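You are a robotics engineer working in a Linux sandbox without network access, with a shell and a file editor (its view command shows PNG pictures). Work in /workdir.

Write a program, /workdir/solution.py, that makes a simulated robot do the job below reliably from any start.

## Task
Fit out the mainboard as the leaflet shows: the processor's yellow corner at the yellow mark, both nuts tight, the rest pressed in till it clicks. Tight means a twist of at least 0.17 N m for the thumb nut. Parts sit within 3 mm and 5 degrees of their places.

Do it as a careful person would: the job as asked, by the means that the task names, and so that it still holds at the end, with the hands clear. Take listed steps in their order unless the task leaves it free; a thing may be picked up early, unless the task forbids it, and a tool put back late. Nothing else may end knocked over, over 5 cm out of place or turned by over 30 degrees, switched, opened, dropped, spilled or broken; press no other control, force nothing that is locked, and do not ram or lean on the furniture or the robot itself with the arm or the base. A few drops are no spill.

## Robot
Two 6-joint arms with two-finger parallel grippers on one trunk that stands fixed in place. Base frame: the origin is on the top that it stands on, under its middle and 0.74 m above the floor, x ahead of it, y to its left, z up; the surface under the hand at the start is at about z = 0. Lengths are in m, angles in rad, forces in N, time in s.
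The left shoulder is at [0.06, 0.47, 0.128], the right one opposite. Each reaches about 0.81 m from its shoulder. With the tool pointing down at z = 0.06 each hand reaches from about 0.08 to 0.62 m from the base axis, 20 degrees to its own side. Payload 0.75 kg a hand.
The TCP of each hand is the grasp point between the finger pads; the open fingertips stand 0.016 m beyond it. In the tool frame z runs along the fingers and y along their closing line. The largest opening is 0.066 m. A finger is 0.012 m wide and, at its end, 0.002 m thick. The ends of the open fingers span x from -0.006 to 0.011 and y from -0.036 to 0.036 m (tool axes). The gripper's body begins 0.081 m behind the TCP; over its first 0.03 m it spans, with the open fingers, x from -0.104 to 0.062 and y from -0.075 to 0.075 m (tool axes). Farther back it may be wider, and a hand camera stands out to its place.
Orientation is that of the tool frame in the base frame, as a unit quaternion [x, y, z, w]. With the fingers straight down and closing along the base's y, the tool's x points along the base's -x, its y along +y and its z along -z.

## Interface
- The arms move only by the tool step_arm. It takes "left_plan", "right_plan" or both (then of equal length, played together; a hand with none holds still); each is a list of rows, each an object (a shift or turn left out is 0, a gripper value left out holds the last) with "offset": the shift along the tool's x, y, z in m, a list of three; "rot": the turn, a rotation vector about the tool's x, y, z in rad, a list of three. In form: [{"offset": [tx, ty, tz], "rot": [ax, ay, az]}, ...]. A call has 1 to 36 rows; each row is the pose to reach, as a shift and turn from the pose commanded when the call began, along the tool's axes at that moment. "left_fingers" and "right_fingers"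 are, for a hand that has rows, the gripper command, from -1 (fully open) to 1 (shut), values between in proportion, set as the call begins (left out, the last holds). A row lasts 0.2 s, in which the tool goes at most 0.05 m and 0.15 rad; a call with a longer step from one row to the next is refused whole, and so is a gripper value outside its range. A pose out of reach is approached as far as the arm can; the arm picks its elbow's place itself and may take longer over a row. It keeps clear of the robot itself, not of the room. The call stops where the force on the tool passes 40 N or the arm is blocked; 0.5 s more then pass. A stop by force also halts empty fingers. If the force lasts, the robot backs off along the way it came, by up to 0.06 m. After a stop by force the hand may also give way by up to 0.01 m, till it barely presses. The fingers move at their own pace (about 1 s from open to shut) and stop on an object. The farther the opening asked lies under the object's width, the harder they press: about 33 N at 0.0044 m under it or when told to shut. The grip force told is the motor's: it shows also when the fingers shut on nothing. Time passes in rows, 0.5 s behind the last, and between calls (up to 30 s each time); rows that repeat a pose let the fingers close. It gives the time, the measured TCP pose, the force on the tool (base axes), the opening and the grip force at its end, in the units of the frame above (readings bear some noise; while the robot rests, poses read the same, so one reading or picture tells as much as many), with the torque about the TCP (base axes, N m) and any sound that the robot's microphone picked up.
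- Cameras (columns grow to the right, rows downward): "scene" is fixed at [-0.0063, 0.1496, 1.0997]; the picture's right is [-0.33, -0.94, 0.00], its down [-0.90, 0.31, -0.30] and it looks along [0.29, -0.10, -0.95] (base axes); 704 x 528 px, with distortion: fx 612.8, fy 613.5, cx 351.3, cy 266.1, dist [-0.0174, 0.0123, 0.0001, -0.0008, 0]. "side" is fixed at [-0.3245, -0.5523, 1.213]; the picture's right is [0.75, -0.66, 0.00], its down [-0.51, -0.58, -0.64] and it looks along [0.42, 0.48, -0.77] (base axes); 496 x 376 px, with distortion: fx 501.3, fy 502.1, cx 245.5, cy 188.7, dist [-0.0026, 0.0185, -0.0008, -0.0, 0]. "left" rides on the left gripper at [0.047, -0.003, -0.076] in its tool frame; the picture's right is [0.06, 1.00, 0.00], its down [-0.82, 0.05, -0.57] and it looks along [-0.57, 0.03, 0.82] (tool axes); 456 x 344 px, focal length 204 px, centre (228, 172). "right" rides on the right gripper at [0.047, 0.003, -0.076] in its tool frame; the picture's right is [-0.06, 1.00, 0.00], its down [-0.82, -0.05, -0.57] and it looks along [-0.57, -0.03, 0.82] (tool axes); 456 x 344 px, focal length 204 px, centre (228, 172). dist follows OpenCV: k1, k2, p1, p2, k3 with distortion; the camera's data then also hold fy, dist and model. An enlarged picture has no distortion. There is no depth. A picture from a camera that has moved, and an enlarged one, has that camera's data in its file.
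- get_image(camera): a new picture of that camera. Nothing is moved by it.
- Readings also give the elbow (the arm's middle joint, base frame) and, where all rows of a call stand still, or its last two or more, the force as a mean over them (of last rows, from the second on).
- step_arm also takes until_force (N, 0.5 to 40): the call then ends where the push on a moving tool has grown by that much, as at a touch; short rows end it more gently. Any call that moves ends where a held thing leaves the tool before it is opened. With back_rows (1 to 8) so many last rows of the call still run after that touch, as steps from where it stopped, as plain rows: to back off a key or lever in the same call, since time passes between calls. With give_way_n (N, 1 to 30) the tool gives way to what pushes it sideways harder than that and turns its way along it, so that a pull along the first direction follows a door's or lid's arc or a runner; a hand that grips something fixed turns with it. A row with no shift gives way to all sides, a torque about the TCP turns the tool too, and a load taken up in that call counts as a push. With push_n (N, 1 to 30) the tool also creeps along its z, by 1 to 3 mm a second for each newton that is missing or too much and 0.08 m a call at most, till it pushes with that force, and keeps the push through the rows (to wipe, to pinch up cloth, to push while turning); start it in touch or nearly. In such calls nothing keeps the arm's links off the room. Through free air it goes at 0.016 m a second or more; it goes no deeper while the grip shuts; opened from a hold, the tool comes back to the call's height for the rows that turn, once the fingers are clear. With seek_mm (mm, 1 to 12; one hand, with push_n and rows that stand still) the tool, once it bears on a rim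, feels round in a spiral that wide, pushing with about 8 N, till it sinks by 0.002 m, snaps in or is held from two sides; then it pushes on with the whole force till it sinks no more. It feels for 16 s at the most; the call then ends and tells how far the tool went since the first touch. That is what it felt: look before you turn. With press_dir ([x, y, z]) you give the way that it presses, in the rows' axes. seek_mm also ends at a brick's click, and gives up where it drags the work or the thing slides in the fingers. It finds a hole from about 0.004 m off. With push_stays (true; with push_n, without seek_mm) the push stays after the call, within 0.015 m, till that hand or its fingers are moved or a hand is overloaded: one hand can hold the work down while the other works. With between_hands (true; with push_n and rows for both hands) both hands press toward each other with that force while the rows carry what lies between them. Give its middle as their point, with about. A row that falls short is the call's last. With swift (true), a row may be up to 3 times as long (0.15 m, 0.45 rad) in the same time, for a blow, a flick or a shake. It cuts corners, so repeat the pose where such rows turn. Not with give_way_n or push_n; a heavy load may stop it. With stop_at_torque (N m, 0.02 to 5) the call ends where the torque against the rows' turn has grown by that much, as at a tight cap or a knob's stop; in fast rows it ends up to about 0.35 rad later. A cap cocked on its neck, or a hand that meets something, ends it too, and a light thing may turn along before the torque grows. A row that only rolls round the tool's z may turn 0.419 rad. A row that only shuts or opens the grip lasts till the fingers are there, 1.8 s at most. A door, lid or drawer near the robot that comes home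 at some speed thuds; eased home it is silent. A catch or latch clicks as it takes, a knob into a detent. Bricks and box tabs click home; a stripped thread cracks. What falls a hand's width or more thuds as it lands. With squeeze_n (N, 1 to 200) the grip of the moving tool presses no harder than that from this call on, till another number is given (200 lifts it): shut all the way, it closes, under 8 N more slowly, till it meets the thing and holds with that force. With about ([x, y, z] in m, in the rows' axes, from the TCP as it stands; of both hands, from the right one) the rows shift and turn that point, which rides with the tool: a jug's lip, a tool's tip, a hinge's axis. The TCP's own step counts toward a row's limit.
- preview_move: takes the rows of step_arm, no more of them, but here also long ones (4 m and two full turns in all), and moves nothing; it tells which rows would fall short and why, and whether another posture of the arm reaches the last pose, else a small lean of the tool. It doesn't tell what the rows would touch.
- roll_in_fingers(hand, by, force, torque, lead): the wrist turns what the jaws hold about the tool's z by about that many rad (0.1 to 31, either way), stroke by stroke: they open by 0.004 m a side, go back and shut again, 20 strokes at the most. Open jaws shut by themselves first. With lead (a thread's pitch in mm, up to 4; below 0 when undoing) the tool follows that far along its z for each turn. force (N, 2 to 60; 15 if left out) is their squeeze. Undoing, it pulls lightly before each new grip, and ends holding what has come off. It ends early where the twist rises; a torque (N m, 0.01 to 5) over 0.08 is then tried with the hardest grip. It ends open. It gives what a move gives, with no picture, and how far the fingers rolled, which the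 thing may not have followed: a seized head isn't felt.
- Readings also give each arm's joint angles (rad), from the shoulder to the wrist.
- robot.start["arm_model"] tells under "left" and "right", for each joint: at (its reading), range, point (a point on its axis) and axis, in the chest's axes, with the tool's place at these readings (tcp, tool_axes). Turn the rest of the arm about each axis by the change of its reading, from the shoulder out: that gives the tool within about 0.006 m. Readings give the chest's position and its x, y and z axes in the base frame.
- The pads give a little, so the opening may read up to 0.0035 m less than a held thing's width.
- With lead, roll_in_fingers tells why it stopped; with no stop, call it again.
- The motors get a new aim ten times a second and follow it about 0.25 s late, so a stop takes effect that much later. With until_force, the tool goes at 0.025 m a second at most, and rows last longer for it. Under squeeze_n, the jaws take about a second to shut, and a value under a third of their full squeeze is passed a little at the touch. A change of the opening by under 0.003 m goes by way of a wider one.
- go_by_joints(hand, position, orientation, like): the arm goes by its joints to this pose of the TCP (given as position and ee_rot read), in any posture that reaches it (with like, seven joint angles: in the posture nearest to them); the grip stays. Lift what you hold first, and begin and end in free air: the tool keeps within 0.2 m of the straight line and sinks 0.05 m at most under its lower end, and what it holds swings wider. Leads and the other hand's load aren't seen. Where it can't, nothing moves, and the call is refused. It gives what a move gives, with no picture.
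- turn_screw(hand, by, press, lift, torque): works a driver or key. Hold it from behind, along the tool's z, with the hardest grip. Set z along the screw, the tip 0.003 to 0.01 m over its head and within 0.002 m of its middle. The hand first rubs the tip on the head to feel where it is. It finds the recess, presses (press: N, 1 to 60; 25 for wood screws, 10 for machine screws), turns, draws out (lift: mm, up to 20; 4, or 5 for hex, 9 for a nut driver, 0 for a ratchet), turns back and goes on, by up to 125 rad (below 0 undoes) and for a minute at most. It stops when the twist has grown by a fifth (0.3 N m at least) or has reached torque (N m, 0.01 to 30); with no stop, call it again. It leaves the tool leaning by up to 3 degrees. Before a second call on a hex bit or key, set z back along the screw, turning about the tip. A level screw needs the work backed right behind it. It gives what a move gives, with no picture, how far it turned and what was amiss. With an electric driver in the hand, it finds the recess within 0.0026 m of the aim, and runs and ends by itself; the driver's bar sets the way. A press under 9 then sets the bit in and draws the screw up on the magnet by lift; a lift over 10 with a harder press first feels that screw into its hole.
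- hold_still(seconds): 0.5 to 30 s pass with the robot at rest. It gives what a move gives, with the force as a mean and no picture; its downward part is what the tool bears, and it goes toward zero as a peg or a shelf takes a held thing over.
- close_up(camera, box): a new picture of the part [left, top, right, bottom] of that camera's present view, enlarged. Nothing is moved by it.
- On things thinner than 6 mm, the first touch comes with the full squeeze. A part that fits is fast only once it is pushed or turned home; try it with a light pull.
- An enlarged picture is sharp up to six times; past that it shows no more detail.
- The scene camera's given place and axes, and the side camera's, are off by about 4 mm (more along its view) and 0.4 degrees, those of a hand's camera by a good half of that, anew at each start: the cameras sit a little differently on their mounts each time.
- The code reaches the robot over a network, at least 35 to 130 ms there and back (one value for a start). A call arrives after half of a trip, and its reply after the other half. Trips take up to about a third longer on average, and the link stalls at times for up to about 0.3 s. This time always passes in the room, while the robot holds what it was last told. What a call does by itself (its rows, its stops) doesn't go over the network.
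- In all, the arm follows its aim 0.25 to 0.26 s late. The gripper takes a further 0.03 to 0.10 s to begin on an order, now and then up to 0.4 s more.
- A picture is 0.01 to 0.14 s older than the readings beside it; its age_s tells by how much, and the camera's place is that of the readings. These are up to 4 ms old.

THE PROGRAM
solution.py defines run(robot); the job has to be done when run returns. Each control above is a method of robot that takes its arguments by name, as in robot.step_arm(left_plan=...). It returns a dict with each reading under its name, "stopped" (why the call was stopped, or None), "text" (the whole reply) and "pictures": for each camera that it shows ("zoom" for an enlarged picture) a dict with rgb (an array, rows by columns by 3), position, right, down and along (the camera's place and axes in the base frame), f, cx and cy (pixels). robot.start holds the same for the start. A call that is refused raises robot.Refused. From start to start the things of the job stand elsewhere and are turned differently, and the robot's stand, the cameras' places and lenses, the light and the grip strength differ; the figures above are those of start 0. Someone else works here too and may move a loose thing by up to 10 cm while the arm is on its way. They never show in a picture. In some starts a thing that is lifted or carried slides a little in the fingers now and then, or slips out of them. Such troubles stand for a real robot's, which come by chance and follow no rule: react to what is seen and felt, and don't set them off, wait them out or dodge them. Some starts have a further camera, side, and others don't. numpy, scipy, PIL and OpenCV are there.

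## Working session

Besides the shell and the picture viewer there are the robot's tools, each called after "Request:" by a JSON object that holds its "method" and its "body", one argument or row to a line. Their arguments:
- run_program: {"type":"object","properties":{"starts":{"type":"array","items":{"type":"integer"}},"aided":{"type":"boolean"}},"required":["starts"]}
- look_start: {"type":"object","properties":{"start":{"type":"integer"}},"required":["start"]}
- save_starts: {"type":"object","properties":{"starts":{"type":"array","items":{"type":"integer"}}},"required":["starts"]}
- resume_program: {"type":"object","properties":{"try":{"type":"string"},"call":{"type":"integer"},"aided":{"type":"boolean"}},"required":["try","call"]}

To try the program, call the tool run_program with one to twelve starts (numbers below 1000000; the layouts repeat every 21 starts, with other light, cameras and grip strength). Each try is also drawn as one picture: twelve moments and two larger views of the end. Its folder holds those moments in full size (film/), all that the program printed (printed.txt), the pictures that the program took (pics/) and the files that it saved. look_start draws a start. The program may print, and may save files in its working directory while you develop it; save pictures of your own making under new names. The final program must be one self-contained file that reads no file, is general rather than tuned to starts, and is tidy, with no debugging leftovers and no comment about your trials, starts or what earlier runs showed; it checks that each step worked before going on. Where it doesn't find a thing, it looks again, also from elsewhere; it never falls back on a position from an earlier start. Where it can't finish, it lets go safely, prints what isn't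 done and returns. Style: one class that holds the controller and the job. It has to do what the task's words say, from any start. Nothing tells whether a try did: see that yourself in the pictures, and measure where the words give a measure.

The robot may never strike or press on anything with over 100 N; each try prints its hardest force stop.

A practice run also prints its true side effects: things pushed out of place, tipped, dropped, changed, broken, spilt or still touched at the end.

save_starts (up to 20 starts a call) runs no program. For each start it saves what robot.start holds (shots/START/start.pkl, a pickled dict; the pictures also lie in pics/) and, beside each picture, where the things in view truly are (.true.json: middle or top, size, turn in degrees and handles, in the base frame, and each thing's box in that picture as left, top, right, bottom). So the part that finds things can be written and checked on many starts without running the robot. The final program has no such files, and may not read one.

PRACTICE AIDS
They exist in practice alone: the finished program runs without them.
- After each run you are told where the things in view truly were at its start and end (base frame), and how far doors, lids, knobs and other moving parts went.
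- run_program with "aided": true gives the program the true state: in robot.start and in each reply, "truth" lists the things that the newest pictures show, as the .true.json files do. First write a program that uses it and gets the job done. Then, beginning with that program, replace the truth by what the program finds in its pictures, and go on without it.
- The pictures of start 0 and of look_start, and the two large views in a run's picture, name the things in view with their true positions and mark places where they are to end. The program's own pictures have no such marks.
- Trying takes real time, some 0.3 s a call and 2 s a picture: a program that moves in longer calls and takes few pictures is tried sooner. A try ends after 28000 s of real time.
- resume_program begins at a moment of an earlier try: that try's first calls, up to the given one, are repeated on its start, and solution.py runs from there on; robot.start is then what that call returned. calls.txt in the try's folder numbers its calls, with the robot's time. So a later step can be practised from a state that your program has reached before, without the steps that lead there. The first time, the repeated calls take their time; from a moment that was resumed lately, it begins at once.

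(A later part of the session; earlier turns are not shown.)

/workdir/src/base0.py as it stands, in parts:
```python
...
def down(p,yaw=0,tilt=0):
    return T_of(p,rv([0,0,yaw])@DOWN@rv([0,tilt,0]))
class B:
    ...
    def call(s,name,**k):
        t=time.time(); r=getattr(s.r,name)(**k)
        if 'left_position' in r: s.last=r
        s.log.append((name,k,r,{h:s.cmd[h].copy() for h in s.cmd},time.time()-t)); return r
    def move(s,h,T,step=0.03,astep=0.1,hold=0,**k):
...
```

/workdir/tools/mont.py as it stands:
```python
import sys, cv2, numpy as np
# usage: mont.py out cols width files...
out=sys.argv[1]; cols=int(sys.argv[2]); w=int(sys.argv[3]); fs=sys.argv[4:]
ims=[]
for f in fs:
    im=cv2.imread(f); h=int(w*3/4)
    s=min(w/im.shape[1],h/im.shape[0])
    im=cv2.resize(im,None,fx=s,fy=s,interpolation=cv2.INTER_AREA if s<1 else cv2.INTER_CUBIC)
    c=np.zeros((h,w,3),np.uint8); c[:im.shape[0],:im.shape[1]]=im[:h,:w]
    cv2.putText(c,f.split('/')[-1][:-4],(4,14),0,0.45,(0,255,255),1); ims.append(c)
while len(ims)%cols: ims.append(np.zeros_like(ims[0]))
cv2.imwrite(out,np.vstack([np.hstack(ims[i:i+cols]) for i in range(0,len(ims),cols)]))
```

```bash
cd /workdir; d=$(ls -d runs/* | tail -1); ls $d $d/pics; cat $d/printed.txt
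```

```text
runs/004_start1:
calls.txt
film
film.png
log.pkl
pics
printed.txt
solution.py

runs/004_start1/pics:
000_left.json
000_left.png
000_right.json
000_right.png
000_scene.json
000_scene.png
000_side.json
000_side.png
002_left.json
002_left.png
003_zoom.json
003_zoom.png
004_zoom.json
004_zoom.png
005_zoom.json
005_zoom.png
071_zoom.json
071_zoom.png
074_zoom.json
074_zoom.png
077_zoom.json
077_zoom.png
082_zoom.json
082_zoom.png
086_zoom.json
086_zoom.png
left t 2.6 cmd [300. 190. 150.] err mm [-2.3  4.6 -1.9] deg [ 0.8   0.34 -0.23] F [-2.6, 4.4, -2.3] None
1.00 times; it has an f, cx and cy of its own (344, 456, 3) dict_keys(['stopped', 'text', '1.00 times; it has an f, cx and cy of its own', 'pictures'])
2.00 times; it has an f, cx and cy of its own (344, 456, 3)
1.51 times; it has an f, cx and cy of its own (344, 456, 3)
left t 3.8 cmd [300. 190. 100.] err mm [ 2.  -1.2  4.1] deg [ 0.11 -0.46  0.  ] F [1.5, 0.4, 1.9] None
left t 6.3 cmd [300. 190. 100.] err mm [ 1.4 -0.5  2.3] deg [ 0.11 -0.46  0.  ] F [1.2, 0.5, 2.4] None
left t 7.1 cmd [301. 190. 100.] err mm [ 0.3 -0.5  1.9] deg [ 0.23 -0.34  0.  ] F [-1.1, 0.4, 1.6] None
left t 7.9 cmd [302. 190. 100.] err mm [-1.  -0.4  1.2] deg [ 0.34 -0.23  0.  ] F [-2.3, 2.3, 0.1] None
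left t 8.6 cmd [303. 190. 100.] err mm [-2.  -0.5  0.6] deg [ 0.46 -0.23  0.  ] F [-1.6, 1.3, 0.3] None
left t 9.4 cmd [304. 190. 100.] err mm [-2.6 -0.2 -0.2] deg [ 0.46 -0.11  0.  ] F [-3.7, 2.8, -0.8] None
left t 10.1 cmd [305. 190. 100.] err mm [-3.   0.6 -1.3] deg [0.57 0.   0.  ] F [-3.7, 2.9, -0.3] None
left t 10.9 cmd [306. 190. 100.] err mm [-3.   1.4 -2.1] deg [0.69 0.11 0.  ] F [-3.6, 3.7, -0.4] None
left t 11.7 cmd [305. 190. 100.] err mm [-1.6  1.2 -1.9] deg [0.69 0.11 0.  ] F [-3.7, 3.7, -0.7] None
left t 12.4 cmd [304. 190. 100.] err mm [-0.5  1.1 -1.8] deg [0.69 0.11 0.  ] F [-0.8, 2.0, 0.0] None
left t 13.2 cmd [303. 190. 100.] err mm [ 0.8  0.9 -1.9] deg [0.57 0.   0.  ] F [0.7, 0.6, 0.8] None
left t 13.9 cmd [302. 190. 100.] err mm [ 1.9  0.8 -1.9] deg [0.57 0.   0.  ] F [1.0, -0.5, 0.8] None
left t 14.7 cmd [301. 190. 100.] err mm [ 2.9  0.7 -2. ] deg [0.57 0.   0.  ] F [1.9, -1.9, 1.0] None
left t 15.4 cmd [300. 190. 100.] err mm [ 3.8  0.7 -2. ] deg [0.57 0.   0.  ] F [3.3, -1.9, 0.5] None
left t 16.2 cmd [300. 191. 100.] err mm [ 2.5  1.1 -3.2] deg [0.8  0.23 0.  ] F [4.3, -3.8, 0.1] None
left t 17.0 cmd [300. 192. 100.] err mm [ 2.3  0.3 -3.6] deg [0.8  0.23 0.  ] F [4.0, -4.5, 1.2] None
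left t 17.7 cmd [300. 193. 100.] err mm [ 2.2 -0.7 -3.6] deg [0.8  0.23 0.  ] F [4.2, -4.0, 0.5] None
left t 18.5 cmd [300. 194. 100.] err mm [ 1.7 -1.1 -3.9] deg [0.92 0.34 0.  ] F [4.1, -4.2, 0.4] None
left t 19.2 cmd [300. 195. 100.] err mm [ 0.5 -1.  -4. ] deg [0.92 0.34 0.  ] F [3.8, -5.2, -0.2] None
left t 20.0 cmd [300. 196. 100.] err mm [ 0.3 -1.7 -3.9] deg [0.92 0.34 0.  ] F [3.8, -5.2, -0.1] None
left t 20.8 cmd [300. 195. 100.] err mm [ 0.2 -0.6 -4. ] deg [0.92 0.34 0.  ] F [3.1, -4.4, -0.1] None
left t 21.5 cmd [300. 194. 100.] err mm [ 0.2  0.5 -3.9] deg [0.92 0.34 0.  ] F [2.2, -1.3, -1.0] None
left t 22.3 cmd [300. 193. 100.] err mm [ 0.2  1.5 -3.9] deg [0.92 0.34 0.  ] F [1.6, -0.9, -1.1] None
left t 23.0 cmd [300. 192. 100.] err mm [ 0.2  2.5 -3.8] deg [0.92 0.34 0.  ] F [0.6, 0.9, -1.8] None
left t 23.8 cmd [300. 191. 100.] err mm [ 0.2  3.5 -3.7] deg [0.92 0.34 0.  ] F [-1.0, 1.8, -0.7] None
left t 24.5 cmd [300. 190. 100.] err mm [ 0.2  4.5 -3.6] deg [0.92 0.34 0.  ] F [-1.1, 2.2, -1.5] None
left t 25.3 cmd [300. 190. 101.] err mm [ 0.3  4.9 -4.5] deg [1.15 0.34 0.  ] F [-1.6, 2.4, -2.5] None
left t 26.1 cmd [300. 190. 102.] err mm [ 0.3  4.8 -4.7] deg [1.15 0.34 0.  ] F [-1.8, 2.1, -1.5] None
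left t 26.8 cmd [300. 190. 103.] err mm [ 0.5  4.5 -5.2] deg [1.15 0.34 0.  ] F [-1.2, 2.4, -1.5] None
left t 27.6 cmd [300. 190. 104.] err mm [ 0.3  4.5 -5.3] deg [1.15 0.34 0.  ] F [-1.7, 2.3, -2.0] None
left t 28.3 cmd [300. 190. 105.] err mm [ 0.4  4.5 -5.8] deg [1.15 0.46 0.  ] F [-1.1, 1.9, -3.4] None
left t 29.1 cmd [300. 190. 106.] err mm [ 0.3  4.5 -6.2] deg [1.26 0.46 0.  ] F [-0.8, 2.3, -1.6] None
left t 29.9 cmd [300. 190. 105.] err mm [ 0.4  4.3 -5. ] deg [1.26 0.46 0.  ] F [-0.5, 1.8, -1.2] None
left t 30.6 cmd [300. 190. 104.] err mm [ 0.5  4.2 -3.8] deg [ 1.26  0.46 -0.11] F [-1.1, 0.7, -2.7] None
left t 31.4 cmd [300. 190. 103.] err mm [ 1.6  3.2 -2.7] deg [ 0.92  0.23 -0.11] F [0.3, 1.2, -0.8] None
left t 32.1 cmd [300. 190. 102.] err mm [ 1.6  3.1 -1.6] deg [ 0.92  0.23 -0.11] F [1.0, 0.1, 0.5] None
left t 32.9 cmd [300. 190. 101.] err mm [ 2.3  2.  -0.7] deg [ 0.57  0.   -0.11] F [2.4, -2.4, -0.3] None
left t 33.7 cmd [300. 190. 100.] err mm [2.6 1.6 0.3] deg [ 0.46 -0.23 -0.11] F [2.3, -1.9, 0.8] None
left t 34.4 cmd [300. 190. 100.] err mm [2.1 2.7 0.2] deg [0.23 0.   0.  ] F [-0.9, 2.4, 0.4] None
left t 35.2 cmd [300. 190. 100.] err mm [ 1.4  3.7 -0.4] deg [ 0.23 -0.11 -0.  ] F [-1.6, 4.2, -0.1] None
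left t 35.9 cmd [300. 190. 100.] err mm [ 0.6  4.9 -1.6] deg [ 0.46 -0.    0.11] F [-4.1, 4.4, -1.5] None
left t 36.7 cmd [300. 190. 100.] err mm [ 0.3  4.6 -1.5] deg [0.92 0.11 0.12] F [-1.9, 2.7, -0.8] None
left t 37.5 cmd [300. 190. 100.] err mm [ 1.5  1.9 -1.5] deg [ 0.92 -0.23  0.23] F [0.7, -1.8, 1.3] None
left t 38.2 cmd [300. 190. 100.] err mm [ 1.   0.4 -2.4] deg [ 1.03 -0.11 -0.23] F [2.3, -3.4, 0.9] None
left t 39.0 cmd [300. 190. 100.] err mm [-0.6  1.2 -3.6] deg [ 0.8  -0.   -0.23] F [0.3, -0.1, -0.5] None
left t 39.7 cmd [300. 190. 100.] err mm [-1.5  2.4 -3.4] deg [ 0.8  -0.   -0.24] F [-3.3, 2.4, -0.8] None
left t 40.5 cmd [300. 190. 100.] err mm [-2.1  2.6 -2.4] deg [ 0.8  -0.   -0.36] F [-3.7, 4.6, -0.4] None
left t 41.2 cmd [300. 190. 100.] err mm [-1.2  2.8 -2.1] deg [ 0.8   0.34 -0.35] F [-2.0, 1.5, -1.0] None
left t 42.0 cmd [300. 190. 100.] err mm [ 1.7  1.8 -2. ] deg [0.46 0.11 0.11] F [3.0, -1.4, 0.4] None
left t 42.8 cmd [300. 190. 100.] err mm [ 2.9  1.6 -2.2] deg [0.46 0.34 0.11] F [3.4, -2.4, 0.7] None
left t 43.6 cmd [300. 190. 100.] err mm [ 2.3  2.7 -2.3] deg [1.03 0.23 0.11] F [0.0, 0.1, -1.2] None
left t 44.4 cmd [300. 190. 100.] err mm [ 2.5  1.9 -2.6] deg [0.8  0.01 0.11] F [1.8, -1.1, 0.7] None
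left t 45.1 cmd [300. 190. 100.] err mm [ 2.2  1.8 -2.6] deg [ 0.8   0.01 -0.  ] F [1.8, -1.8, 0.7] None
left t 45.9 cmd [300. 190. 100.] err mm [ 2.   1.5 -2.3] deg [0.8  0.01 0.46] F [1.3, -1.3, 0.5] None
left t 46.6 cmd [300. 190. 100.] err mm [ 2.   1.5 -2.3] deg [0.8  0.   0.69] F [-0.1, 0.1, -0.1] None
left t 47.4 cmd [300. 190. 100.] err mm [ 1.9  1.5 -2.3] deg [ 0.8 -0.   0.8] F [0.9, 0.2, -0.5] None
left t 48.6 cmd [330. 170. 110.] err mm [-3.1  1.5 -2.9] deg [1.03 0.11 0.23] F [-5.2, 5.2, -1.2] None
left t 52.6 cmd [330. 170. 110.] err mm [-1.4  2.1 -1.9] deg [ 0.89  0.08 -0.6 ] F [-3.1, 3.9, -0.7] None
left t 54.8 cmd [330. 170. 110.] err mm [ 0.6  1.7 -1.8] deg [  0.37   0.21 -44.76] F [-1.2, 0.7, 1.0] None
left t 59.4 cmd [330. 170. 130.] err mm [ 1.   3.5 -9.8] deg [  0.89   1.56 -43.62] F [-1.1, 1.3, -1.9] None
left t 63.3 cmd [330. 170. 130.] err mm [ 1.   3.6 -8. ] deg [  0.83   1.36 -43.53] F [1.0, -1.0, -1.3] None
left t 66.3 cmd [330. 170. 110.] err mm [3.2 0.2 2.3] deg [ -0.08  -0.25 -44.14] F [0.1, -0.7, 2.0] None
left t 70.3 cmd [330. 170. 150.] err mm [  1.5   3.  -10.5] deg [  1.06   1.65 -44.3 ] F [0.3, 0.5, -3.1] None
left t 72.9 cmd [330. 170. 150.] err mm [ 2.2  1.8 -7.9] deg [  0.47   1.06 -44.3 ] F [3.0, -2.0, -1.1] None
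left t 74.3 cmd [330. 170. 150.] err mm [ 1.8  2.1 -7.6] deg [  0.59   1.06 -44.3 ] F [0.2, -0.1, -2.6] None
0.8 0.0061
left t 75.7 cmd [330. 170. 150.] err mm [ 1.3  2.3 -7.2] deg [  0.59   1.29 -44.3 ] F [-0.2, 0.0, -2.2] None
0.5 0.016
left t 77.2 cmd [330. 170. 150.] err mm [ 2.2  1.6 -7. ] deg [  0.47   0.94 -44.3 ] F [2.5, -1.8, -0.6] None
0 0.0331
left t 78.6 cmd [330. 170. 150.] err mm [ 2.1  1.6 -6.8] deg [  0.47   0.94 -44.3 ] F [1.3, -1.7, -2.0] None
-0.5 0.049
left t 79.9 cmd [330. 170. 150.] err mm [ 2.   2.3 -6.9] deg [  0.71   1.06 -44.3 ] F [1.1, -1.1, -2.1] None
-0.8 0.0589
[('step_arm', 2.15), ('get_image', 0.89), ('close_up', 0.75), ('close_up', 0.65), ('close_up', 0.59), ('step_arm', 0.76), ('hold_still', 1.73), ('step_arm', 1.52), ('step_arm', 0.63), ('step_arm', 0.61), ('step_arm', 0.63), ('step_arm', 0.66), ('step_arm', 0.65), ('step_arm', 0.61), ('step_arm', 1.32), ('step_arm', 0.82), ('step_arm', 0.71), ('step_arm', 0.64), ('step_arm', 0.63), ('step_arm', 0.66), ('step_arm', 0.61), ('step_arm', 1.44), ('step_arm', 0.61), ('step_arm', 0.63), ('step_arm', 0.63), ('step_arm', 0.65), ('step_arm', 0.63), ('step_arm', 0.62), ('step_arm', 1.37), ('step_arm', 0.62), ('step_arm', 0.62), ('step_arm', 0.62), ('step_arm', 0.61), ('step_arm', 0.61), ('step_arm', 0.6), ('step_arm', 1.48), ('step_arm', 0.63), ('step_arm', 0.67), ('step_arm', 0.65), ('step_arm', 0.64), ('step_arm', 0.62), ('step_arm', 0.62), ('step_arm', 1.47), ('step_arm', 0.59), ('step_arm', 0.65), ('step_arm', 0.65), ('step_arm', 0.64), ('step_arm', 0.65), ('step_arm', 0.66), ('step_arm', 1.52), ('step_arm', 0.64), ('step_arm', 0.66), ('step_arm', 0.64), ('step_arm', 0.65), ('step_arm', 0.64), ('step_arm', 0.66), ('step_arm', 1.55), ('step_arm', 0.65), ('step_arm', 0.69), ('step_arm', 0.68),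 ('step_arm', 0.66), ('step_arm', 0.98), ('close_up', 0.84), ('step_arm', 3.95), ('close_up', 0.87), ('step_arm', 2.03), ('close_up', 2.11), ('step_arm', 3.37), ('step_arm', 2.91), ('step_arm', 3.11), ('close_up', 1.0), ('step_arm', 2.88), ('step_arm', 2.63), ('close_up', 0.95), ('step_arm', 1.07), ('step_arm', 0.96), ('step_arm', 1.96), ('step_arm', 1.02), ('step_arm', 1.09)]
```

```bash
cd /workdir; cat > src/kin0.py <<'E'
import numpy as np
from scipy.spatial.transform import Rotation as Rot
def rv(v): return Rot.from_rotvec(v).as_matrix()
class Kin:
    def __init__(s,m,chest):
        k=[i for i,r in enumerate(m['range']) if r[1]>r[0]]; s.k=k
        s.at=np.array(m['at'])[k]; s.rng=np.array(m['range'])[k]
        s.pt=np.array(m['point'])[k]+chest; s.ax=np.array(m['axis'])[k]; s.ax/=np.linalg.norm(s.ax,axis=1)[:,None]
        s.T0=np.eye(4); s.T0[:3,:3]=Rot.from_matrix(np.array(m['tool_axes']).T).as_matrix(); s.T0[:3,3]=np.array(m['tcp'])+chest
    def fk(s,q,jac=False):
        T=np.eye(4); A=[];P=[]
        for a,p,d in zip(s.ax,s.pt,q-s.at):
            A.append(T[:3,:3]@a); P.append(T[:3,:3]@p+T[:3,3])
            R=rv(a*d); M=np.eye(4); M[:3,:3]=R; M[:3,3]=p-R@p; T=T@M
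        T=T@s.T0
        if not jac: return T
        A=np.array(A);P=np.array(P)
        return T,np.vstack([np.cross(A,T[:3,3]-P).T,A.T])
    def ik(s,T,q):
        q=q.copy()
        for i in range(30):
            C,J=s.fk(q,True); e=np.r_[T[:3,3]-C[:3,3],Rot.from_matrix(T[:3,:3]@C[:3,:3].T).as_rotvec()]
            q+=np.linalg.solve(J.T@J+1e-6*np.eye(6),J.T@e)
            if np.abs(e).max()<1e-7: break
        return q
E
cat > /tmp/a.py <<'E'
import sys; sys.path.insert(0,'/workdir/src')
from kin0 import *
import pickle
np.set_printoptions(precision=1,suppress=True,linewidth=200)
st=pickle.load(open('shots/1/start.pkl','rb')); K=Kin(st['arm_model']['left'],np.array(st['chest position']))
log=pickle.load(open('runs/004_start1/log.pkl','rb'))
for n,k,r,c,dt in log[:64]:
    if 'left_position' not in r or n!='step_arm': continue
    qr=np.array(r['left_joint angles'])[K.k]
    P=np.eye(4);P[:3,3]=r['left_position'];P[:3,:3]=Rot.from_quat(r['left_ee_rot']).as_matrix()
    qm=K.ik(P,qr); qc=K.ik(c['left'],qr)
    print((qr-K.at)*1e3,'q-cmd',(qr-qc)*1e3, 'fk',(K.fk(qr)[:3,3]-P[:3,3])*1e3)
z=[l for l in log if l[0]=='close_up'][0][2]['pictures']['zoom']; np.set_printoptions(precision=8); print({k:v for k,v in z.items() if k!='rgb'})
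E
python3 /tmp/a.py; P=runs/004_start1/pics; python3 tools/mont.py /tmp/a.png 3 520 $P/002_left.png $P/004_zoom.png $P/07{1,4,7}_zoom.png $P/086_zoom.png
```

```text
[ 606.4  424.7  137.8   -4.9 -562.5  604.1] q-cmd [-1.8 -3.9 11.4 -3.6  8.4 -3.9] fk [0.1 0.  0. ]
[ 610.4  479.7  219.8   -8.9 -719.5  611.1] q-cmd [  2.2  -1.9 -13.9  -7.7  11.7   3.2] fk [-0.2 -0.   0.4]
[ 610.4  481.7  224.8   -8.9 -724.5  613.1] q-cmd [ 4.3 -1.9 -6.2 -7.7  6.   7.2] fk [ 0.1 -0.2  0.5]
[ 610.4  483.7  224.8   -8.9 -724.5  613.1] q-cmd [ 6.3 -1.8 -3.6 -7.7  5.4  9.3] fk [ 0.4 -0.3  0.5]
[ 610.4  486.7  224.8   -8.9 -723.5  613.1] q-cmd [ 8.4 -0.8 -0.9 -7.7  5.7 11.3] fk [ 0.2  0.  -0. ]
[ 610.4  488.7  224.8   -8.9 -723.5  611.1] q-cmd [10.4 -0.8  1.7 -7.7  5.  11.4] fk [-0.3 -0.2  0. ]
[ 606.4  492.7  224.8   -8.9 -723.5  609.1] q-cmd [ 8.4  1.2  4.4 -7.7  4.3 11.4] fk [ 0.2  0.  -0.4]
[ 603.4  493.7  222.8   -8.9 -723.5  606.1] q-cmd [ 7.5  0.2  5.1 -7.7  3.6 10.4] fk [ 0.4 -0.5  0.6]
[ 603.4  493.7  222.8   -8.9 -723.5  606.1] q-cmd [ 5.4  2.2  2.4 -7.7  4.3  8.4] fk [ 0.  -0.3  0.4]
[ 603.4  493.7  221.8   -8.9 -723.5  604.1] q-cmd [ 3.4  4.2 -1.3 -7.7  5.   4.4] fk [ 0.1 -0.5  0.6]
[ 603.4  493.7  221.8   -8.9 -723.5  604.1] q-cmd [ 1.4  6.2 -3.9 -7.7  5.7  2.3] fk [-0.2 -0.3  0.7]
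[ 603.4  493.7  221.8   -8.9 -724.5  604.1] q-cmd [-0.7  8.2 -6.6 -7.7  5.4  0.3] fk [-0.1 -0.3  0.7]
[ 603.4  493.7  221.8   -8.9 -724.5  606.1] q-cmd [-2.7 10.1 -9.2 -7.7  6.   0.2] fk [-0.1 -0.2  0.8]
[ 603.4  493.7  222.8   -8.9 -724.5  606.1] q-cmd [ -4.8  12.1 -10.9  -7.7   6.7  -1.8] fk [-0.2  0.   0.5]
[ 603.4  493.7  228.8   -8.9 -724.5  606.1] q-cmd [-3.  14.4 -7.9 -7.7  7.5 -0. ] fk [-0.2  0.1  0.1]
[ 603.4  493.7  229.8   -8.9 -726.5  606.1] q-cmd [ -1.2  16.7 -10.   -7.7   6.3   1.7] fk [ 0.  -0.2  0.2]
[ 603.4  493.7  229.8   -8.9 -726.5  606.1] q-cmd [  0.6  18.9 -13.   -7.7   7.    3.5] fk [ 0.1 -0.2  0.2]
[ 603.4  492.7  233.8   -8.9 -726.5  606.1] q-cmd [  2.4  20.2 -12.   -7.7   7.8   5.3] fk [-0.2  0.2 -0.2]
[ 603.4  488.7  238.8   -8.9 -728.5  606.1] q-cmd [  4.2  18.5 -10.1  -7.7   6.5   7.1] fk [ 0.3 -0.1 -0. ]
[ 603.4  486.7  240.8   -8.9 -728.5  606.1] q-cmd [  6.   18.8 -11.1  -7.7   7.3   8.9] fk [0.1 0.  0.1]
[ 603.4  486.7  240.8   -8.9 -728.5  606.1] q-cmd [ 4.2 16.5 -8.1 -7.7  6.5  7.1] fk [ 0.2 -0.1  0.2]
[ 603.4  486.7  240.8   -8.9 -728.5  606.1] q-cmd [ 2.4 14.2 -5.  -7.7  5.8  5.3] fk [ 0.2 -0.2  0.1]
[ 603.4  486.7  240.8   -8.9 -728.5  606.1] q-cmd [ 0.6 11.9 -2.  -7.7  5.   3.5] fk [ 0.2 -0.2  0.1]
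[ 603.4  486.7  240.8   -8.9 -728.5  606.1] q-cmd [-1.2  9.7  1.  -7.7  4.3  1.7] fk [ 0.2 -0.2 -0. ]
[ 603.4  486.7  240.8   -8.9 -728.5  606.1] q-cmd [-3.   7.4  4.1 -7.7  3.5 -0. ] fk [ 0.2 -0.2 -0.1]
[ 603.4  486.7  240.8   -8.9 -726.5  606.1] q-cmd [-4.8  5.1  7.1 -7.7  4.7 -1.8] fk [-0.   0.1 -0.2]
[ 603.4  486.7  238.8   -8.9 -723.5  606.1] q-cmd [-4.8  6.4  7.  -7.7  4.5 -1.8] fk [-0.1 -0.3  0.2]
[ 603.4  486.7  236.8   -8.9 -719.5  606.1] q-cmd [-4.8  7.7  6.9 -7.7  5.3 -1.8] fk [-0.2 -0.1 -0. ]
[ 603.4  486.7  233.8   -8.9 -717.5  606.1] q-cmd [-4.8  9.   5.8 -7.7  4.1 -1.8] fk [-0.  -0.2  0.3]
[ 603.4  486.7  231.8   -8.9 -714.5  606.1] q-cmd [-4.8 10.3  5.8 -7.7  3.9 -1.8] fk [ 0.2 -0.2 -0. ]
[ 603.4  486.7  229.8   -8.9 -712.5  606.1] q-cmd [-4.8 11.5  5.7 -7.7  2.8 -1.8] fk [ 0.3 -0.4  0. ]
[ 603.4  486.7  228.8   -8.9 -707.5  606.1] q-cmd [-4.8 12.8  6.6 -7.7  4.6 -1.8] fk [-0.1  0.1 -0.3]
[ 603.4  485.7  226.8   -8.9 -707.5  606.1] q-cmd [-4.8 10.5  2.7 -7.7  7.8 -1.8] fk [ 0.3 -0.2  0.4]
[ 603.4  485.7  226.8   -8.9 -707.5  606.1] q-cmd [-4.8  9.3  0.8 -7.7 10.9 -1.8] fk [ 0.2 -0.1  0.2]
[ 603.4  485.7  226.8   -8.9 -714.5  606.1] q-cmd [-4.8  8.  -1.2 -7.7  7.1 -1.8] fk [-0.  -0.2  0.1]
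[ 603.4  485.7  226.8   -8.9 -714.5  606.1] q-cmd [-4.8  6.7 -3.1 -7.7 10.3 -1.8] fk [-0.  -0.1 -0. ]
[ 603.4  485.7  226.8   -8.9 -721.5  606.1] q-cmd [-4.8  5.4 -5.  -7.7  6.5 -1.8] fk [ 0.2 -0.   0.1]
[ 603.4  485.7  226.8   -8.9 -724.5  606.1] q-cmd [-4.8  4.1 -6.9 -7.7  6.7 -1.8] fk [ 0.3 -0.1  0.1]
[ 605.4  485.7  226.8  -11.9 -717.5  607.1] q-cmd [-6.3 -0.5 -0.7 -3.6  4.6 -7.1] fk [-0.3 -0.3  0.2]
[ 608.4  486.7  226.8  -18.9 -712.5  616.1] q-cmd [-6.7 -4.1  5.4 -3.7  0.4 -4.2] fk [-0.1 -0.4  0.5]
[ 612.4  492.7  224.8  -27.9 -703.5  625.1] q-cmd [-6.2 -2.8  9.5 -5.9  0.2 -1.3] fk [ 0.  -0.4  0.1]
[ 612.4  492.7  224.8  -25.9 -703.5  625.1] q-cmd [ -2.7   1.9   3.4 -10.7   9.4   4.8] fk [ 0.  -0.4 -0. ]
[ 612.4  492.7  224.8  -22.9 -716.5  625.1] q-cmd [  0.7   6.5  -2.7 -14.6   5.6  10.9] fk [ 0.1 -0.  -0.1]
[ 612.4  492.7  226.8  -13.9 -724.5  614.1] q-cmd [  4.2  11.1  -6.9 -12.7   6.7   6.2] fk [-0.1 -0.3  0.2]
[ 608.4  492.7  231.8   -3.9 -723.5  606.1] q-cmd [  4.3   7.2   3.4 -10.9  -0.2   5.5] fk [0.1 0.  0. ]
[ 603.4  492.7  231.8    5.1 -716.5  597.1] q-cmd [  3.4   3.2   8.7 -10.   -1.1   3.7] fk [ 0.2 -0.  -0.1]
[ 599.4  492.7  226.8   14.1 -705.5  590.1] q-cmd [ 3.4 -0.9  8.9 -9.   2.   3.8] fk [0.3 0.1 0.3]
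[ 599.4  492.7  226.8   10.1 -707.5  588.1] q-cmd [-0.6  3.2  3.7 -5.   7.9 -5.3] fk [ 0.2  0.1 -0. ]
[ 599.4  492.7  226.8    1.1 -719.5  600.1] q-cmd [-4.7  7.2 -1.6 -5.9  3.8 -0.5] fk [ 0.1  0.4 -0.2]
[ 599.4  492.7  226.8   -1.9 -726.5  602.1] q-cmd [-8.8 11.1 -6.9 -0.7  4.7 -5.8] fk [ 0.2 -0.1 -0. ]
[ 603.4  492.7  226.8  -10.9 -719.5  618.1] q-cmd [-4.8 11.1 -6.9 -9.7 11.7  0.2] fk [ 0.1 -0.   0.1]
[ 605.4  492.7  226.8  -11.9 -724.5  630.1] q-cmd [ -2.8  11.1  -6.9 -10.7   6.7   2.2] fk [ 0.1 -0.4  0.4]
[ 605.4  492.7  226.8  -11.9 -724.5  639.1] q-cmd [ -2.7  11.1  -6.9 -10.7   6.7   1.2] fk [ 0.4 -0.3  0.4]
[ 606.4  492.7  228.8  -11.9 -724.5  639.1] q-cmd [ -1.8  11.1  -4.9 -10.7   6.7  11.2] fk [-0.1  0.3 -0.4]
[ 606.4  492.7  228.8  -11.9 -724.5  632.1] q-cmd [ -1.8  11.1  -4.9 -10.7   6.7  14.2] fk [-0.1  0.3 -0.4]
[ 606.4  492.7  228.8  -11.9 -724.5  623.1] q-cmd [ -1.8  11.1  -4.9 -10.7   6.7  15.2] fk [ 0.   0.3 -0.4]
[ 592.4  577.7   72.8  -11.9 -653.5  600.1] q-cmd [  8.4   2.    5.2 -10.6   5.8  16.3] fk [ 0.3 -0.4  0.7]
[ 587.4  577.7   70.8  -10.9 -653.5 2152.1] q-cmd [ 3.3  2.4  2.6 -9.6  7.1 -1.8] fk [ 0.3 -0.1  0.2]
{'position': array([0.253 , 0.1899, 0.2229]), 'right': array([-0.0586,  0.9982,  0.0146]), 'down': array([0.8196, 0.0398, 0.5716]), 'along': array([ 0.5699,  0.0456, -0.8205]), 'f': 203.5, 'cx': 228.0, 'cy': 172.0, 'age_s': 0.026}
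```

View /tmp/a.png

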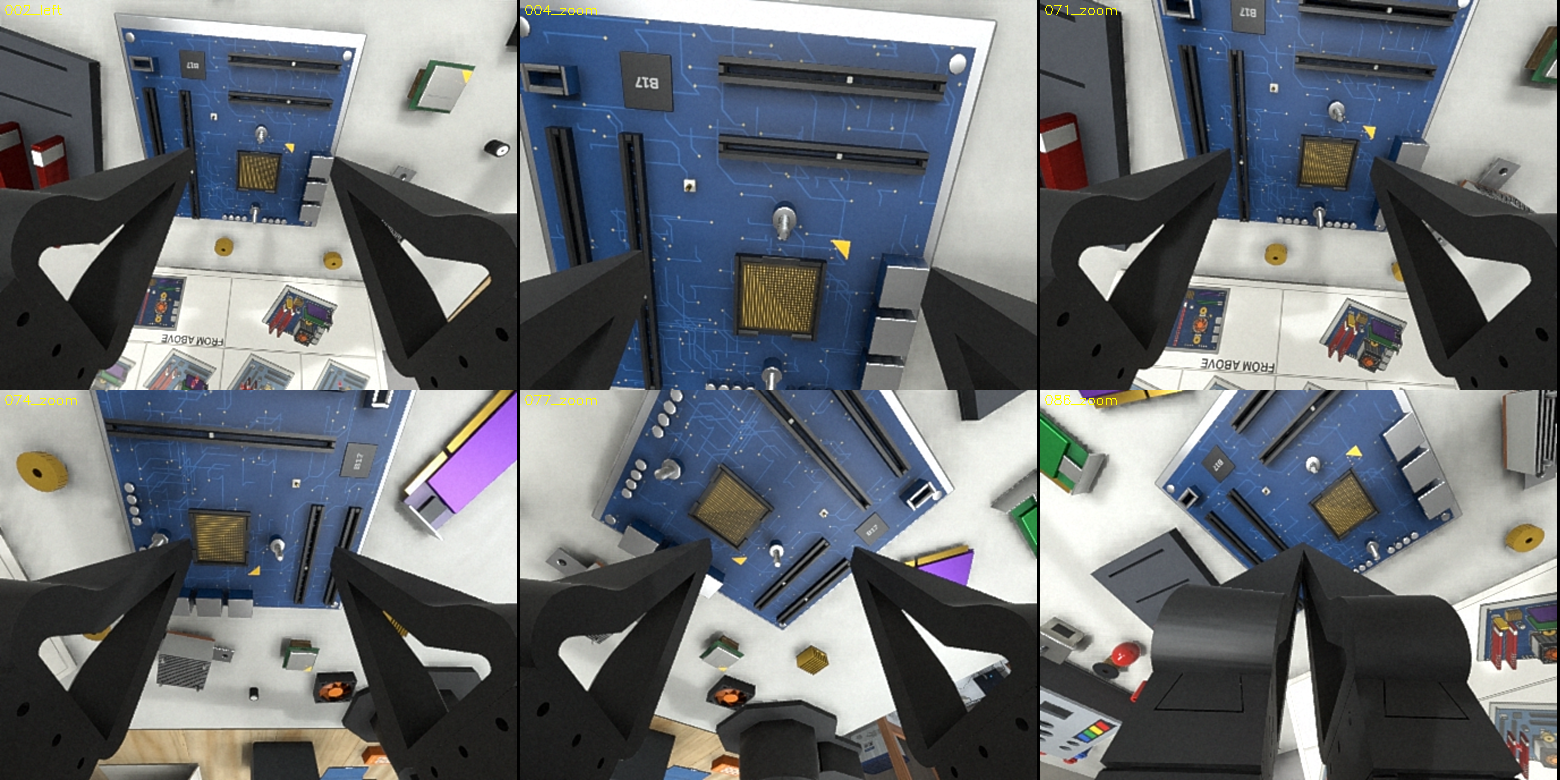

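```bash
cd /workdir
cat src/base0.py > solution.py; cat >> solution.py <<'E'
def proj(p,X):
    d=np.array(X)-p['position']; z=d@p['along']
    return np.array([p['cx']+p['f']*(d@p['right'])/z,p['cy']+p['f']*(d@p['down'])/z])
def run(robot):
    b=B(robot); b.show=lambda h:None
    b.move('left',down([0.25,0.55,0.35]),step=0.05); b.move('right',down([0.3,-0.47,0.3]),step=0.05)
    tr=robot.start['truth']; shots=[]
    r=b.call('get_image',camera='scene'); tr=r['truth']
    for cam in ('scene','side'):
        if cam not in robot.start['pictures']: continue
        sc=robot.start['pictures'][cam]; H,W=sc['rgb'].shape[:2]
        for t in tr:
            if t['name'] in ('leaflet','arcade stick case','shaft sleeve','ball top','small orange button','processor rest'): continue
            cs=[t['centre']]; half=max(t['size'])*0.62
            if 'rig' in t['name']:
                R=rv([0,0,np.radians(t['yaw'])]); cs=[t['centre']]+[np.array(t['centre'])+R@[x,y,-0.01] for x in(-.05,.05) for y in(-.05,.05)]
            for i,c in enumerate(cs):
                u=proj(sc,c); d=(np.array(c)-sc['position'])@sc['along']
                w=max(W/12,(half*1.2 if i==0 else 0.062)*sc['f']/d/0.75)
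                box=[max(0,u[0]-w),max(0,u[1]-w*.75),min(W,u[0]+w),min(H,u[1]+w*.75)]
                try: r=robot.close_up(camera=cam,box=box)
                except robot.Refused as e: print(e); continue
                shots.append((cam,t,i,r['pictures']['zoom']))
    pickle.dump(shots,open('shots.pkl','wb'))
E
```

```text
(no output)
```

Request:
{"method": "run_program", "body": {
  "starts": [2,4,11,12,9],
  "aided": true
}}

```text
start 2: the program ran to its end; ended at 8 s after 41 calls; force stops 0; side effects: none; picture: runs/005_start2/film.png
truly, at the start (base frame, m): mainboard test rig middle [0.366, 0.165, 0.026], turned -87.0 degrees; processor middle [0.219, 0.239, 0.017], turned -92.0 degrees; processor cooler middle [0.573, 0.448, 0.021], turned 55.0 degrees; thumb nut middle [0.393, 0.373, 0.008], turned 54.0 degrees; thumb nut middle [0.36, 0.465, 0.008], turned -25.0 degrees; cooler fan middle [0.129, 0.242, 0.008], turned -78.0 degrees; memory module middle [0.392, -0.045, 0.028], turned -92.0 degrees; memory module middle [0.391, -0.085, 0.028], turned -92.0 degrees; network card middle [0.188, 0.104, 0.006], turned 86.0 degrees; sound card middle [0.167, -0.033, 0.006], turned 89.0 degrees; chip heat sink middle [0.278, 0.37, 0.008], turned 92.0 degrees; boot stick middle [0.39, -0.121, 0.029], turned -92.0 degrees; beeper middle [0.448, 0.397, 0.007], turned 153.0 degrees; card holder middle [0.361, -0.074, 0.008], turned -92.0 degrees; ball top middle [0.33, -0.175, 0.016], turned -90.0 degrees; processor rest middle [0.219, 0.239, 0.007], turned -92.0 degrees
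truly, at the end (base frame, m): mainboard test rig middle [0.366, 0.165, 0.026], turned -87.0 degrees; processor middle [0.219, 0.239, 0.017], turned -92.0 degrees; processor cooler middle [0.573, 0.448, 0.021], turned 55.0 degrees; thumb nut middle [0.393, 0.373, 0.008], turned 54.0 degrees; thumb nut middle [0.36, 0.465, 0.008], turned -25.0 degrees; cooler fan middle [0.129, 0.242, 0.008], turned -78.0 degrees; memory module middle [0.392, -0.045, 0.028], turned -92.0 degrees; memory module middle [0.391, -0.085, 0.028], turned -92.0 degrees; network card middle [0.188, 0.104, 0.006], turned 86.0 degrees; sound card middle [0.167, -0.033, 0.006], turned 89.0 degrees; chip heat sink middle [0.278, 0.37, 0.008], turned 92.0 degrees; boot stick middle [0.39, -0.121, 0.029], turned -92.0 degrees; beeper middle [0.448, 0.397, 0.007], turned 153.0 degrees; arcade stick case middle [0.33, -0.44, 0.026], turned -90.0 degrees; address label middle [0.203, 0.645, 0.075], turned -90.0 degrees; label feeder middle [0.246, 0.645, 0.038], turned -90.0 degrees

start 4: the program ran to its end; ended at 10 s after 41 calls; force stops 0; side effects: none; picture: runs/005_start4/film.png
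truly, at the start (base frame, m): mainboard test rig middle [0.269, 0.185, 0.026], turned -89.0 degrees; processor middle [0.285, 0.343, 0.017], turned -80.0 degrees; processor cooler middle [0.297, 0.481, 0.021], turned -97.0 degrees; thumb nut middle [0.473, 0.323, 0.008], turned -121.0 degrees; thumb nut middle [0.434, 0.432, 0.008], turned 133.0 degrees; cooler fan middle [0.525, 0.468, 0.008], turned 151.0 degrees; memory module middle [0.388, 0.02, 0.028], turned -96.0 degrees; memory module middle [0.384, -0.02, 0.028], turned -96.0 degrees; network card middle [0.296, 0.0, 0.038], turned -96.0 degrees; sound card middle [0.393, -0.106, 0.006], turned -180.0 degrees; chip heat sink middle [0.419, 0.348, 0.008], turned 28.0 degrees; boot stick middle [0.38, -0.055, 0.029], turned -96.0 degrees; beeper middle [0.072, 0.245, 0.007], turned 167.0 degrees; card holder middle [0.355, -0.007, 0.008], turned -96.0 degrees; ball top middle [0.334, -0.145, 0.016], turned -96.0 degrees; small orange button middle [0.395, -0.185, 0.015], turned -90.0 degrees
truly, at the end (base frame, m): mainboard test rig middle [0.269, 0.185, 0.026], turned -89.0 degrees; processor middle [0.285, 0.343, 0.017], turned -80.0 degrees; processor cooler middle [0.297, 0.481, 0.021], turned -97.0 degrees; thumb nut middle [0.473, 0.323, 0.008], turned -121.0 degrees; thumb nut middle [0.434, 0.432, 0.008], turned 133.0 degrees; cooler fan middle [0.525, 0.468, 0.008], turned 151.0 degrees; memory module middle [0.388, 0.02, 0.028], turned -96.0 degrees; memory module middle [0.384, -0.02, 0.028], turned -96.0 degrees; network card middle [0.296, 0.0, 0.038], turned -96.0 degrees; sound card middle [0.393, -0.106, 0.006], turned -180.0 degrees; chip heat sink middle [0.419, 0.348, 0.008],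 turned 28.0 degrees; boot stick middle [0.38, -0.055, 0.029], turned -96.0 degrees; beeper middle [0.072, 0.245, 0.007], turned 167.0 degrees; arcade stick case middle [0.33, -0.44, 0.026], turned -90.0 degrees; address label middle [0.203, 0.645, 0.075], turned -90.0 degrees; label feeder middle [0.246, 0.645, 0.038], turned -90.0 degrees

start 11: the program ran to its end; ended at 7 s after 41 calls; force stops 0; side effects: none; picture: runs/005_start11/film.png
truly, at the start (base frame, m): mainboard test rig middle [0.349, 0.174, 0.026], turned 98.0 degrees; processor middle [0.168, 0.261, 0.017], turned -126.0 degrees; processor cooler middle [0.369, 0.349, 0.021], turned -73.0 degrees; thumb nut middle [0.489, 0.429, 0.008], turned -157.0 degrees; thumb nut middle [0.366, 0.435, 0.008], turned 180.0 degrees; cooler fan middle [0.161, 0.354, 0.008], turned -100.0 degrees; memory module middle [0.393, 0.007, 0.028], turned -84.0 degrees; memory module middle [0.397, -0.033, 0.028], turned -84.0 degrees; network card middle [0.166, -0.024, 0.006], turned -10.0 degrees; sound card middle [0.243, -0.123, 0.006], turned -46.0 degrees; chip heat sink middle [0.492, 0.334, 0.008], turned -106.0 degrees; boot stick middle [0.401, -0.069, 0.029], turned -84.0 degrees; beeper middle [0.245, 0.405, 0.007], turned 142.0 degrees; arcade stick case middle [0.33, -0.44, 0.026], turned -90.0 degrees; leaflet middle [0.629, -0.44, 0.133], turned -90.0 degrees; shaft sleeve middle [0.395, -0.25, 0.016], turned -90.0 degrees
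truly, at the end (base frame, m): mainboard test rig middle [0.349, 0.174, 0.026], turned 98.0 degrees; processor middle [0.168, 0.261, 0.017], turned -126.0 degrees; processor cooler middle [0.369, 0.349, 0.021], turned -73.0 degrees; thumb nut middle [0.489, 0.429, 0.008], turned -157.0 degrees; thumb nut middle [0.366, 0.435, 0.008], turned 180.0 degrees; cooler fan middle [0.161, 0.354, 0.008], turned -100.0 degrees; memory module middle [0.393, 0.007, 0.028], turned -84.0 degrees; memory module middle [0.397, -0.033, 0.028], turned -84.0 degrees; network card middle [0.166, -0.024, 0.006], turned -10.0 degrees; sound card middle [0.243, -0.123, 0.006], turned -46.0 degrees; chip heat sink middle [0.492, 0.334, 0.008], turned -106.0 degrees; boot stick middle [0.401, -0.069, 0.029], turned -84.0 degrees; beeper middle [0.245, 0.405, 0.007], turned 142.0 degrees; arcade stick case middle [0.33, -0.44, 0.026], turned -90.0 degrees; address label middle [0.203, 0.645, 0.075], turned -90.0 degrees; label feeder middle [0.246, 0.645, 0.038], turned -90.0 degrees

start 12: the program ran to its end; ended at 9 s after 41 calls; force stops 0; side effects: none; picture: runs/005_start12/film.png
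truly, at the start (base frame, m): mainboard test rig middle [0.347, 0.144, 0.026], turned 2.0 degrees; processor middle [0.186, 0.354, 0.017], turned -63.0 degrees; processor cooler middle [0.298, 0.417, 0.021], turned -86.0 degrees; thumb nut middle [0.36, 0.319, 0.008], turned 170.0 degrees; thumb nut middle [0.458, 0.347, 0.008], turned 109.0 degrees; cooler fan middle [0.45, 0.473, 0.008], turned -121.0 degrees; memory module middle [0.378, -0.014, 0.028], turned -88.0 degrees; memory module middle [0.379, -0.053, 0.028], turned -88.0 degrees; network card middle [0.197, 0.183, 0.006], turned -90.0 degrees; sound card middle [0.249, -0.047, 0.038], turned -88.0 degrees; chip heat sink middle [0.269, 0.497, 0.008], turned 0.0 degrees; boot stick middle [0.38, -0.089, 0.029], turned -88.0 degrees; beeper middle [0.243, 0.33, 0.007], turned -40.0 degrees; arcade stick case middle [0.33, -0.44, 0.026], turned -90.0 degrees; leaflet middle [0.629, -0.44, 0.133], turned -90.0 degrees; shaft sleeve middle [0.395, -0.25, 0.016], turned -90.0 degrees
truly, at the end (base frame, m): mainboard test rig middle [0.347, 0.144, 0.026], turned 2.0 degrees; processor middle [0.186, 0.354, 0.017], turned -63.0 degrees; processor cooler middle [0.298, 0.417, 0.021], turned -86.0 degrees; thumb nut middle [0.36, 0.319, 0.008], turned 170.0 degrees; thumb nut middle [0.458, 0.347, 0.008], turned 109.0 degrees; cooler fan middle [0.45, 0.473, 0.008], turned -121.0 degrees; memory module middle [0.378, -0.014, 0.028], turned -88.0 degrees; memory module middle [0.379, -0.053, 0.028], turned -88.0 degrees; network card middle [0.197, 0.183, 0.006], turned -90.0 degrees; sound card middle [0.249, -0.047, 0.038], turned -88.0 degrees; chip heat sink middle [0.269, 0.497, 0.008], turned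 0.0 degrees; boot stick middle [0.38, -0.089, 0.029], turned -88.0 degrees; beeper middle [0.243, 0.33, 0.007], turned -40.0 degrees; arcade stick case middle [0.33, -0.44, 0.026], turned -90.0 degrees; address label middle [0.203, 0.645, 0.075], turned -90.0 degrees; label feeder middle [0.246, 0.645, 0.038], turned -90.0 degrees

start 9: the program ran to its end; ended at 9 s after 41 calls; force stops 0; side effects: none; picture: runs/005_start9/film.png
truly, at the start (base frame, m): mainboard test rig middle [0.182, 0.212, 0.026], turned -77.0 degrees; processor middle [0.219, 0.428, 0.017], turned -83.0 degrees; processor cooler middle [0.49, 0.523, 0.021], turned -59.0 degrees; thumb nut middle [0.333, 0.305, 0.008], turned 67.0 degrees; thumb nut middle [0.398, 0.378, 0.008], turned -110.0 degrees; cooler fan middle [0.316, 0.437, 0.008], turned -124.0 degrees; memory module middle [0.308, 0.044, 0.028], turned -84.0 degrees; memory module middle [0.312, 0.004, 0.028], turned -84.0 degrees; network card middle [0.125, 0.045, 0.015], turned -55.0 degrees; sound card middle [0.147, -0.062, 0.016], turned 3.0 degrees; chip heat sink middle [0.311, 0.368, 0.008], turned 15.0 degrees; boot stick middle [0.316, -0.031, 0.029], turned -84.0 degrees; beeper middle [0.285, 0.506, 0.007], turned -103.0 degrees; card holder middle [0.281, 0.011, 0.008], turned -84.0 degrees; ball top middle [0.28, -0.125, 0.016], turned -90.0 degrees; small orange button middle [0.345, -0.135, 0.015], turned -90.0 degrees
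truly, at the end (base frame, m): mainboard test rig middle [0.182, 0.212, 0.026], turned -77.0 degrees; processor middle [0.219, 0.428, 0.017], turned -83.0 degrees; processor cooler middle [0.49, 0.523, 0.021], turned -59.0 degrees; thumb nut middle [0.333, 0.305, 0.008], turned 67.0 degrees; thumb nut middle [0.398, 0.378, 0.008], turned -110.0 degrees; cooler fan middle [0.316, 0.437, 0.008], turned -124.0 degrees; memory module middle [0.308, 0.044, 0.028], turned -84.0 degrees; memory module middle [0.312, 0.004, 0.028], turned -84.0 degrees; network card middle [0.125, 0.045, 0.015], turned -55.0 degrees; sound card middle [0.147, -0.062, 0.016], turned 3.0 degrees; chip heat sink middle [0.311, 0.368, 0.008], turned 15.0 degrees; boot stick middle [0.316, -0.031, 0.029], turned -84.0 degrees; beeper middle [0.285, 0.506, 0.007], turned -103.0 degrees; arcade stick case middle [0.28, -0.39, 0.026], turned -90.0 degrees; address label middle [0.153, 0.695, 0.075], turned -90.0 degrees; label feeder middle [0.196, 0.695, 0.038], turned -90.0 degrees
```

```bash
cd /workdir; ls -la --time-style=full-iso runs/*/shots.pkl runs/*/solution.py
```

```text
-rw-r--r-- 1 agent agent      509 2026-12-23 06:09:44.493895845 +0000 runs/002_start0/solution.py
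-rw-r--r-- 1 agent agent     1082 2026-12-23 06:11:11.931420846 +0000 runs/003_start1/solution.py
-rw-r--r-- 1 agent agent     3049 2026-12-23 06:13:38.742829436 +0000 runs/004_start1/solution.py
-rw-r--r-- 1 agent agent 31685381 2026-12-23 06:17:19.883241620 +0000 runs/005_start11/shots.pkl
-rw-r--r-- 1 agent agent     3073 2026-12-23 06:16:34.375776422 +0000 runs/005_start11/solution.py
-rw-r--r-- 1 agent agent 31685381 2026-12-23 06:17:19.835241622 +0000 runs/005_start12/shots.pkl
-rw-r--r-- 1 agent agent     3073 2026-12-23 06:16:33.045026511 +0000 runs/005_start12/solution.py
-rw-r--r-- 1 agent agent 31685381 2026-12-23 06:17:36.851240858 +0000 runs/005_start2/shots.pkl
-rw-r--r-- 1 agent agent     3073 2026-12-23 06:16:59.222175444 +0000 runs/005_start2/solution.py
-rw-r--r-- 1 agent agent 31685381 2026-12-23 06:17:20.459241594 +0000 runs/005_start4/shots.pkl
-rw-r--r-- 1 agent agent     3073 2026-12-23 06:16:33.078496323 +0000 runs/005_start4/solution.py
-rw-r--r-- 1 agent agent 31685381 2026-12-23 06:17:20.003241615 +0000 runs/005_start9/shots.pkl
-rw-r--r-- 1 agent agent     3073 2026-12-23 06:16:32.900903127 +0000 runs/005_start9/solution.py
```

```bash
cd /workdir; cat > tools/rect.py <<'E'
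import pickle, numpy as np, cv2
from scipy.spatial.transform import Rotation as Rot
def proj(p,X):
    d=X-p['position']; z=d@p['along']
    return np.stack([p['cx']+p['f']*(d@p['right'])/z,p['cy']+p['f']*(d@p['down'])/z],-1)
def rect(ps,c,yaw,z,half,res):
    R=Rot.from_euler('z',yaw,degrees=True).as_matrix()
    g=np.arange(-half,half,res)+res/2; X,Y=np.meshgrid(g,-g)
    P=np.stack([X,Y,0*X+z],-1)@R.T+[c[0],c[1],0]
    out=np.zeros(X.shape+(3,),np.uint8)
    for p in ps:
        u=(proj(p,P)-0.5).astype(np.float32); H,W=p['rgb'].shape[:2]
        m=(u[...,0]>1)&(u[...,0]<W-2)&(u[...,1]>1)&(u[...,1]<H-2)
        out[m]=cv2.remap(p['rgb'],u[...,0],u[...,1],cv2.INTER_CUBIC)[m]
    out=(255*(out/255.)**0.7).astype(np.uint8)[:,:,::-1].copy()
    return out
def grid(im,half,res,st):
    o=im.copy()
    for v in np.arange(-int(half/st),int(half/st)+1)*st:
        k=int(round((v+half)/res)); cv2.line(o,(k,0),(k,len(o)),(0,255,255),1); cv2.line(o,(0,k),(len(o),k),(0,255,255),1)
    im=cv2.addWeighted(im,.8,o,.2,0)
    for v in np.arange(-int(half/st),int(half/st)+1)*st:
        k=int(round((v+half)/res)); cv2.putText(im,'%d'%round(v*1e3),(k-8,12),0,.4,(0,0,255)); cv2.putText(im,'%d'%round(-v*1e3),(0,k+4),0,.4,(0,0,255))
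    return im
E
cat > /tmp/a.py <<'E'
import sys; sys.path.insert(0,'tools')
from rect import *
s=pickle.load(open('runs/005_start2/shots.pkl','rb'))
ps=[x[3] for x in s if x[0]=='scene' and 'rig' in x[1]['name']]; t=s[0][1]
im=rect(ps,t['centre'],t['yaw'],0.015,0.11,0.11/700)
cv2.imwrite('/tmp/a.png',grid(im,0.11,0.11/700,0.01))
print(t,ps[0]['position'])
E
python3 /tmp/a.py
```

```text
{'name': 'mainboard test rig', 'centre': [0.366, 0.165, 0.026], 'size': [0.2, 0.2, 0.051], 'yaw': -87.0, 'tilt': 0, 'foot_top_z': [0.0, 0.051]} [ 0.3186 -0.0181  1.4039]
```

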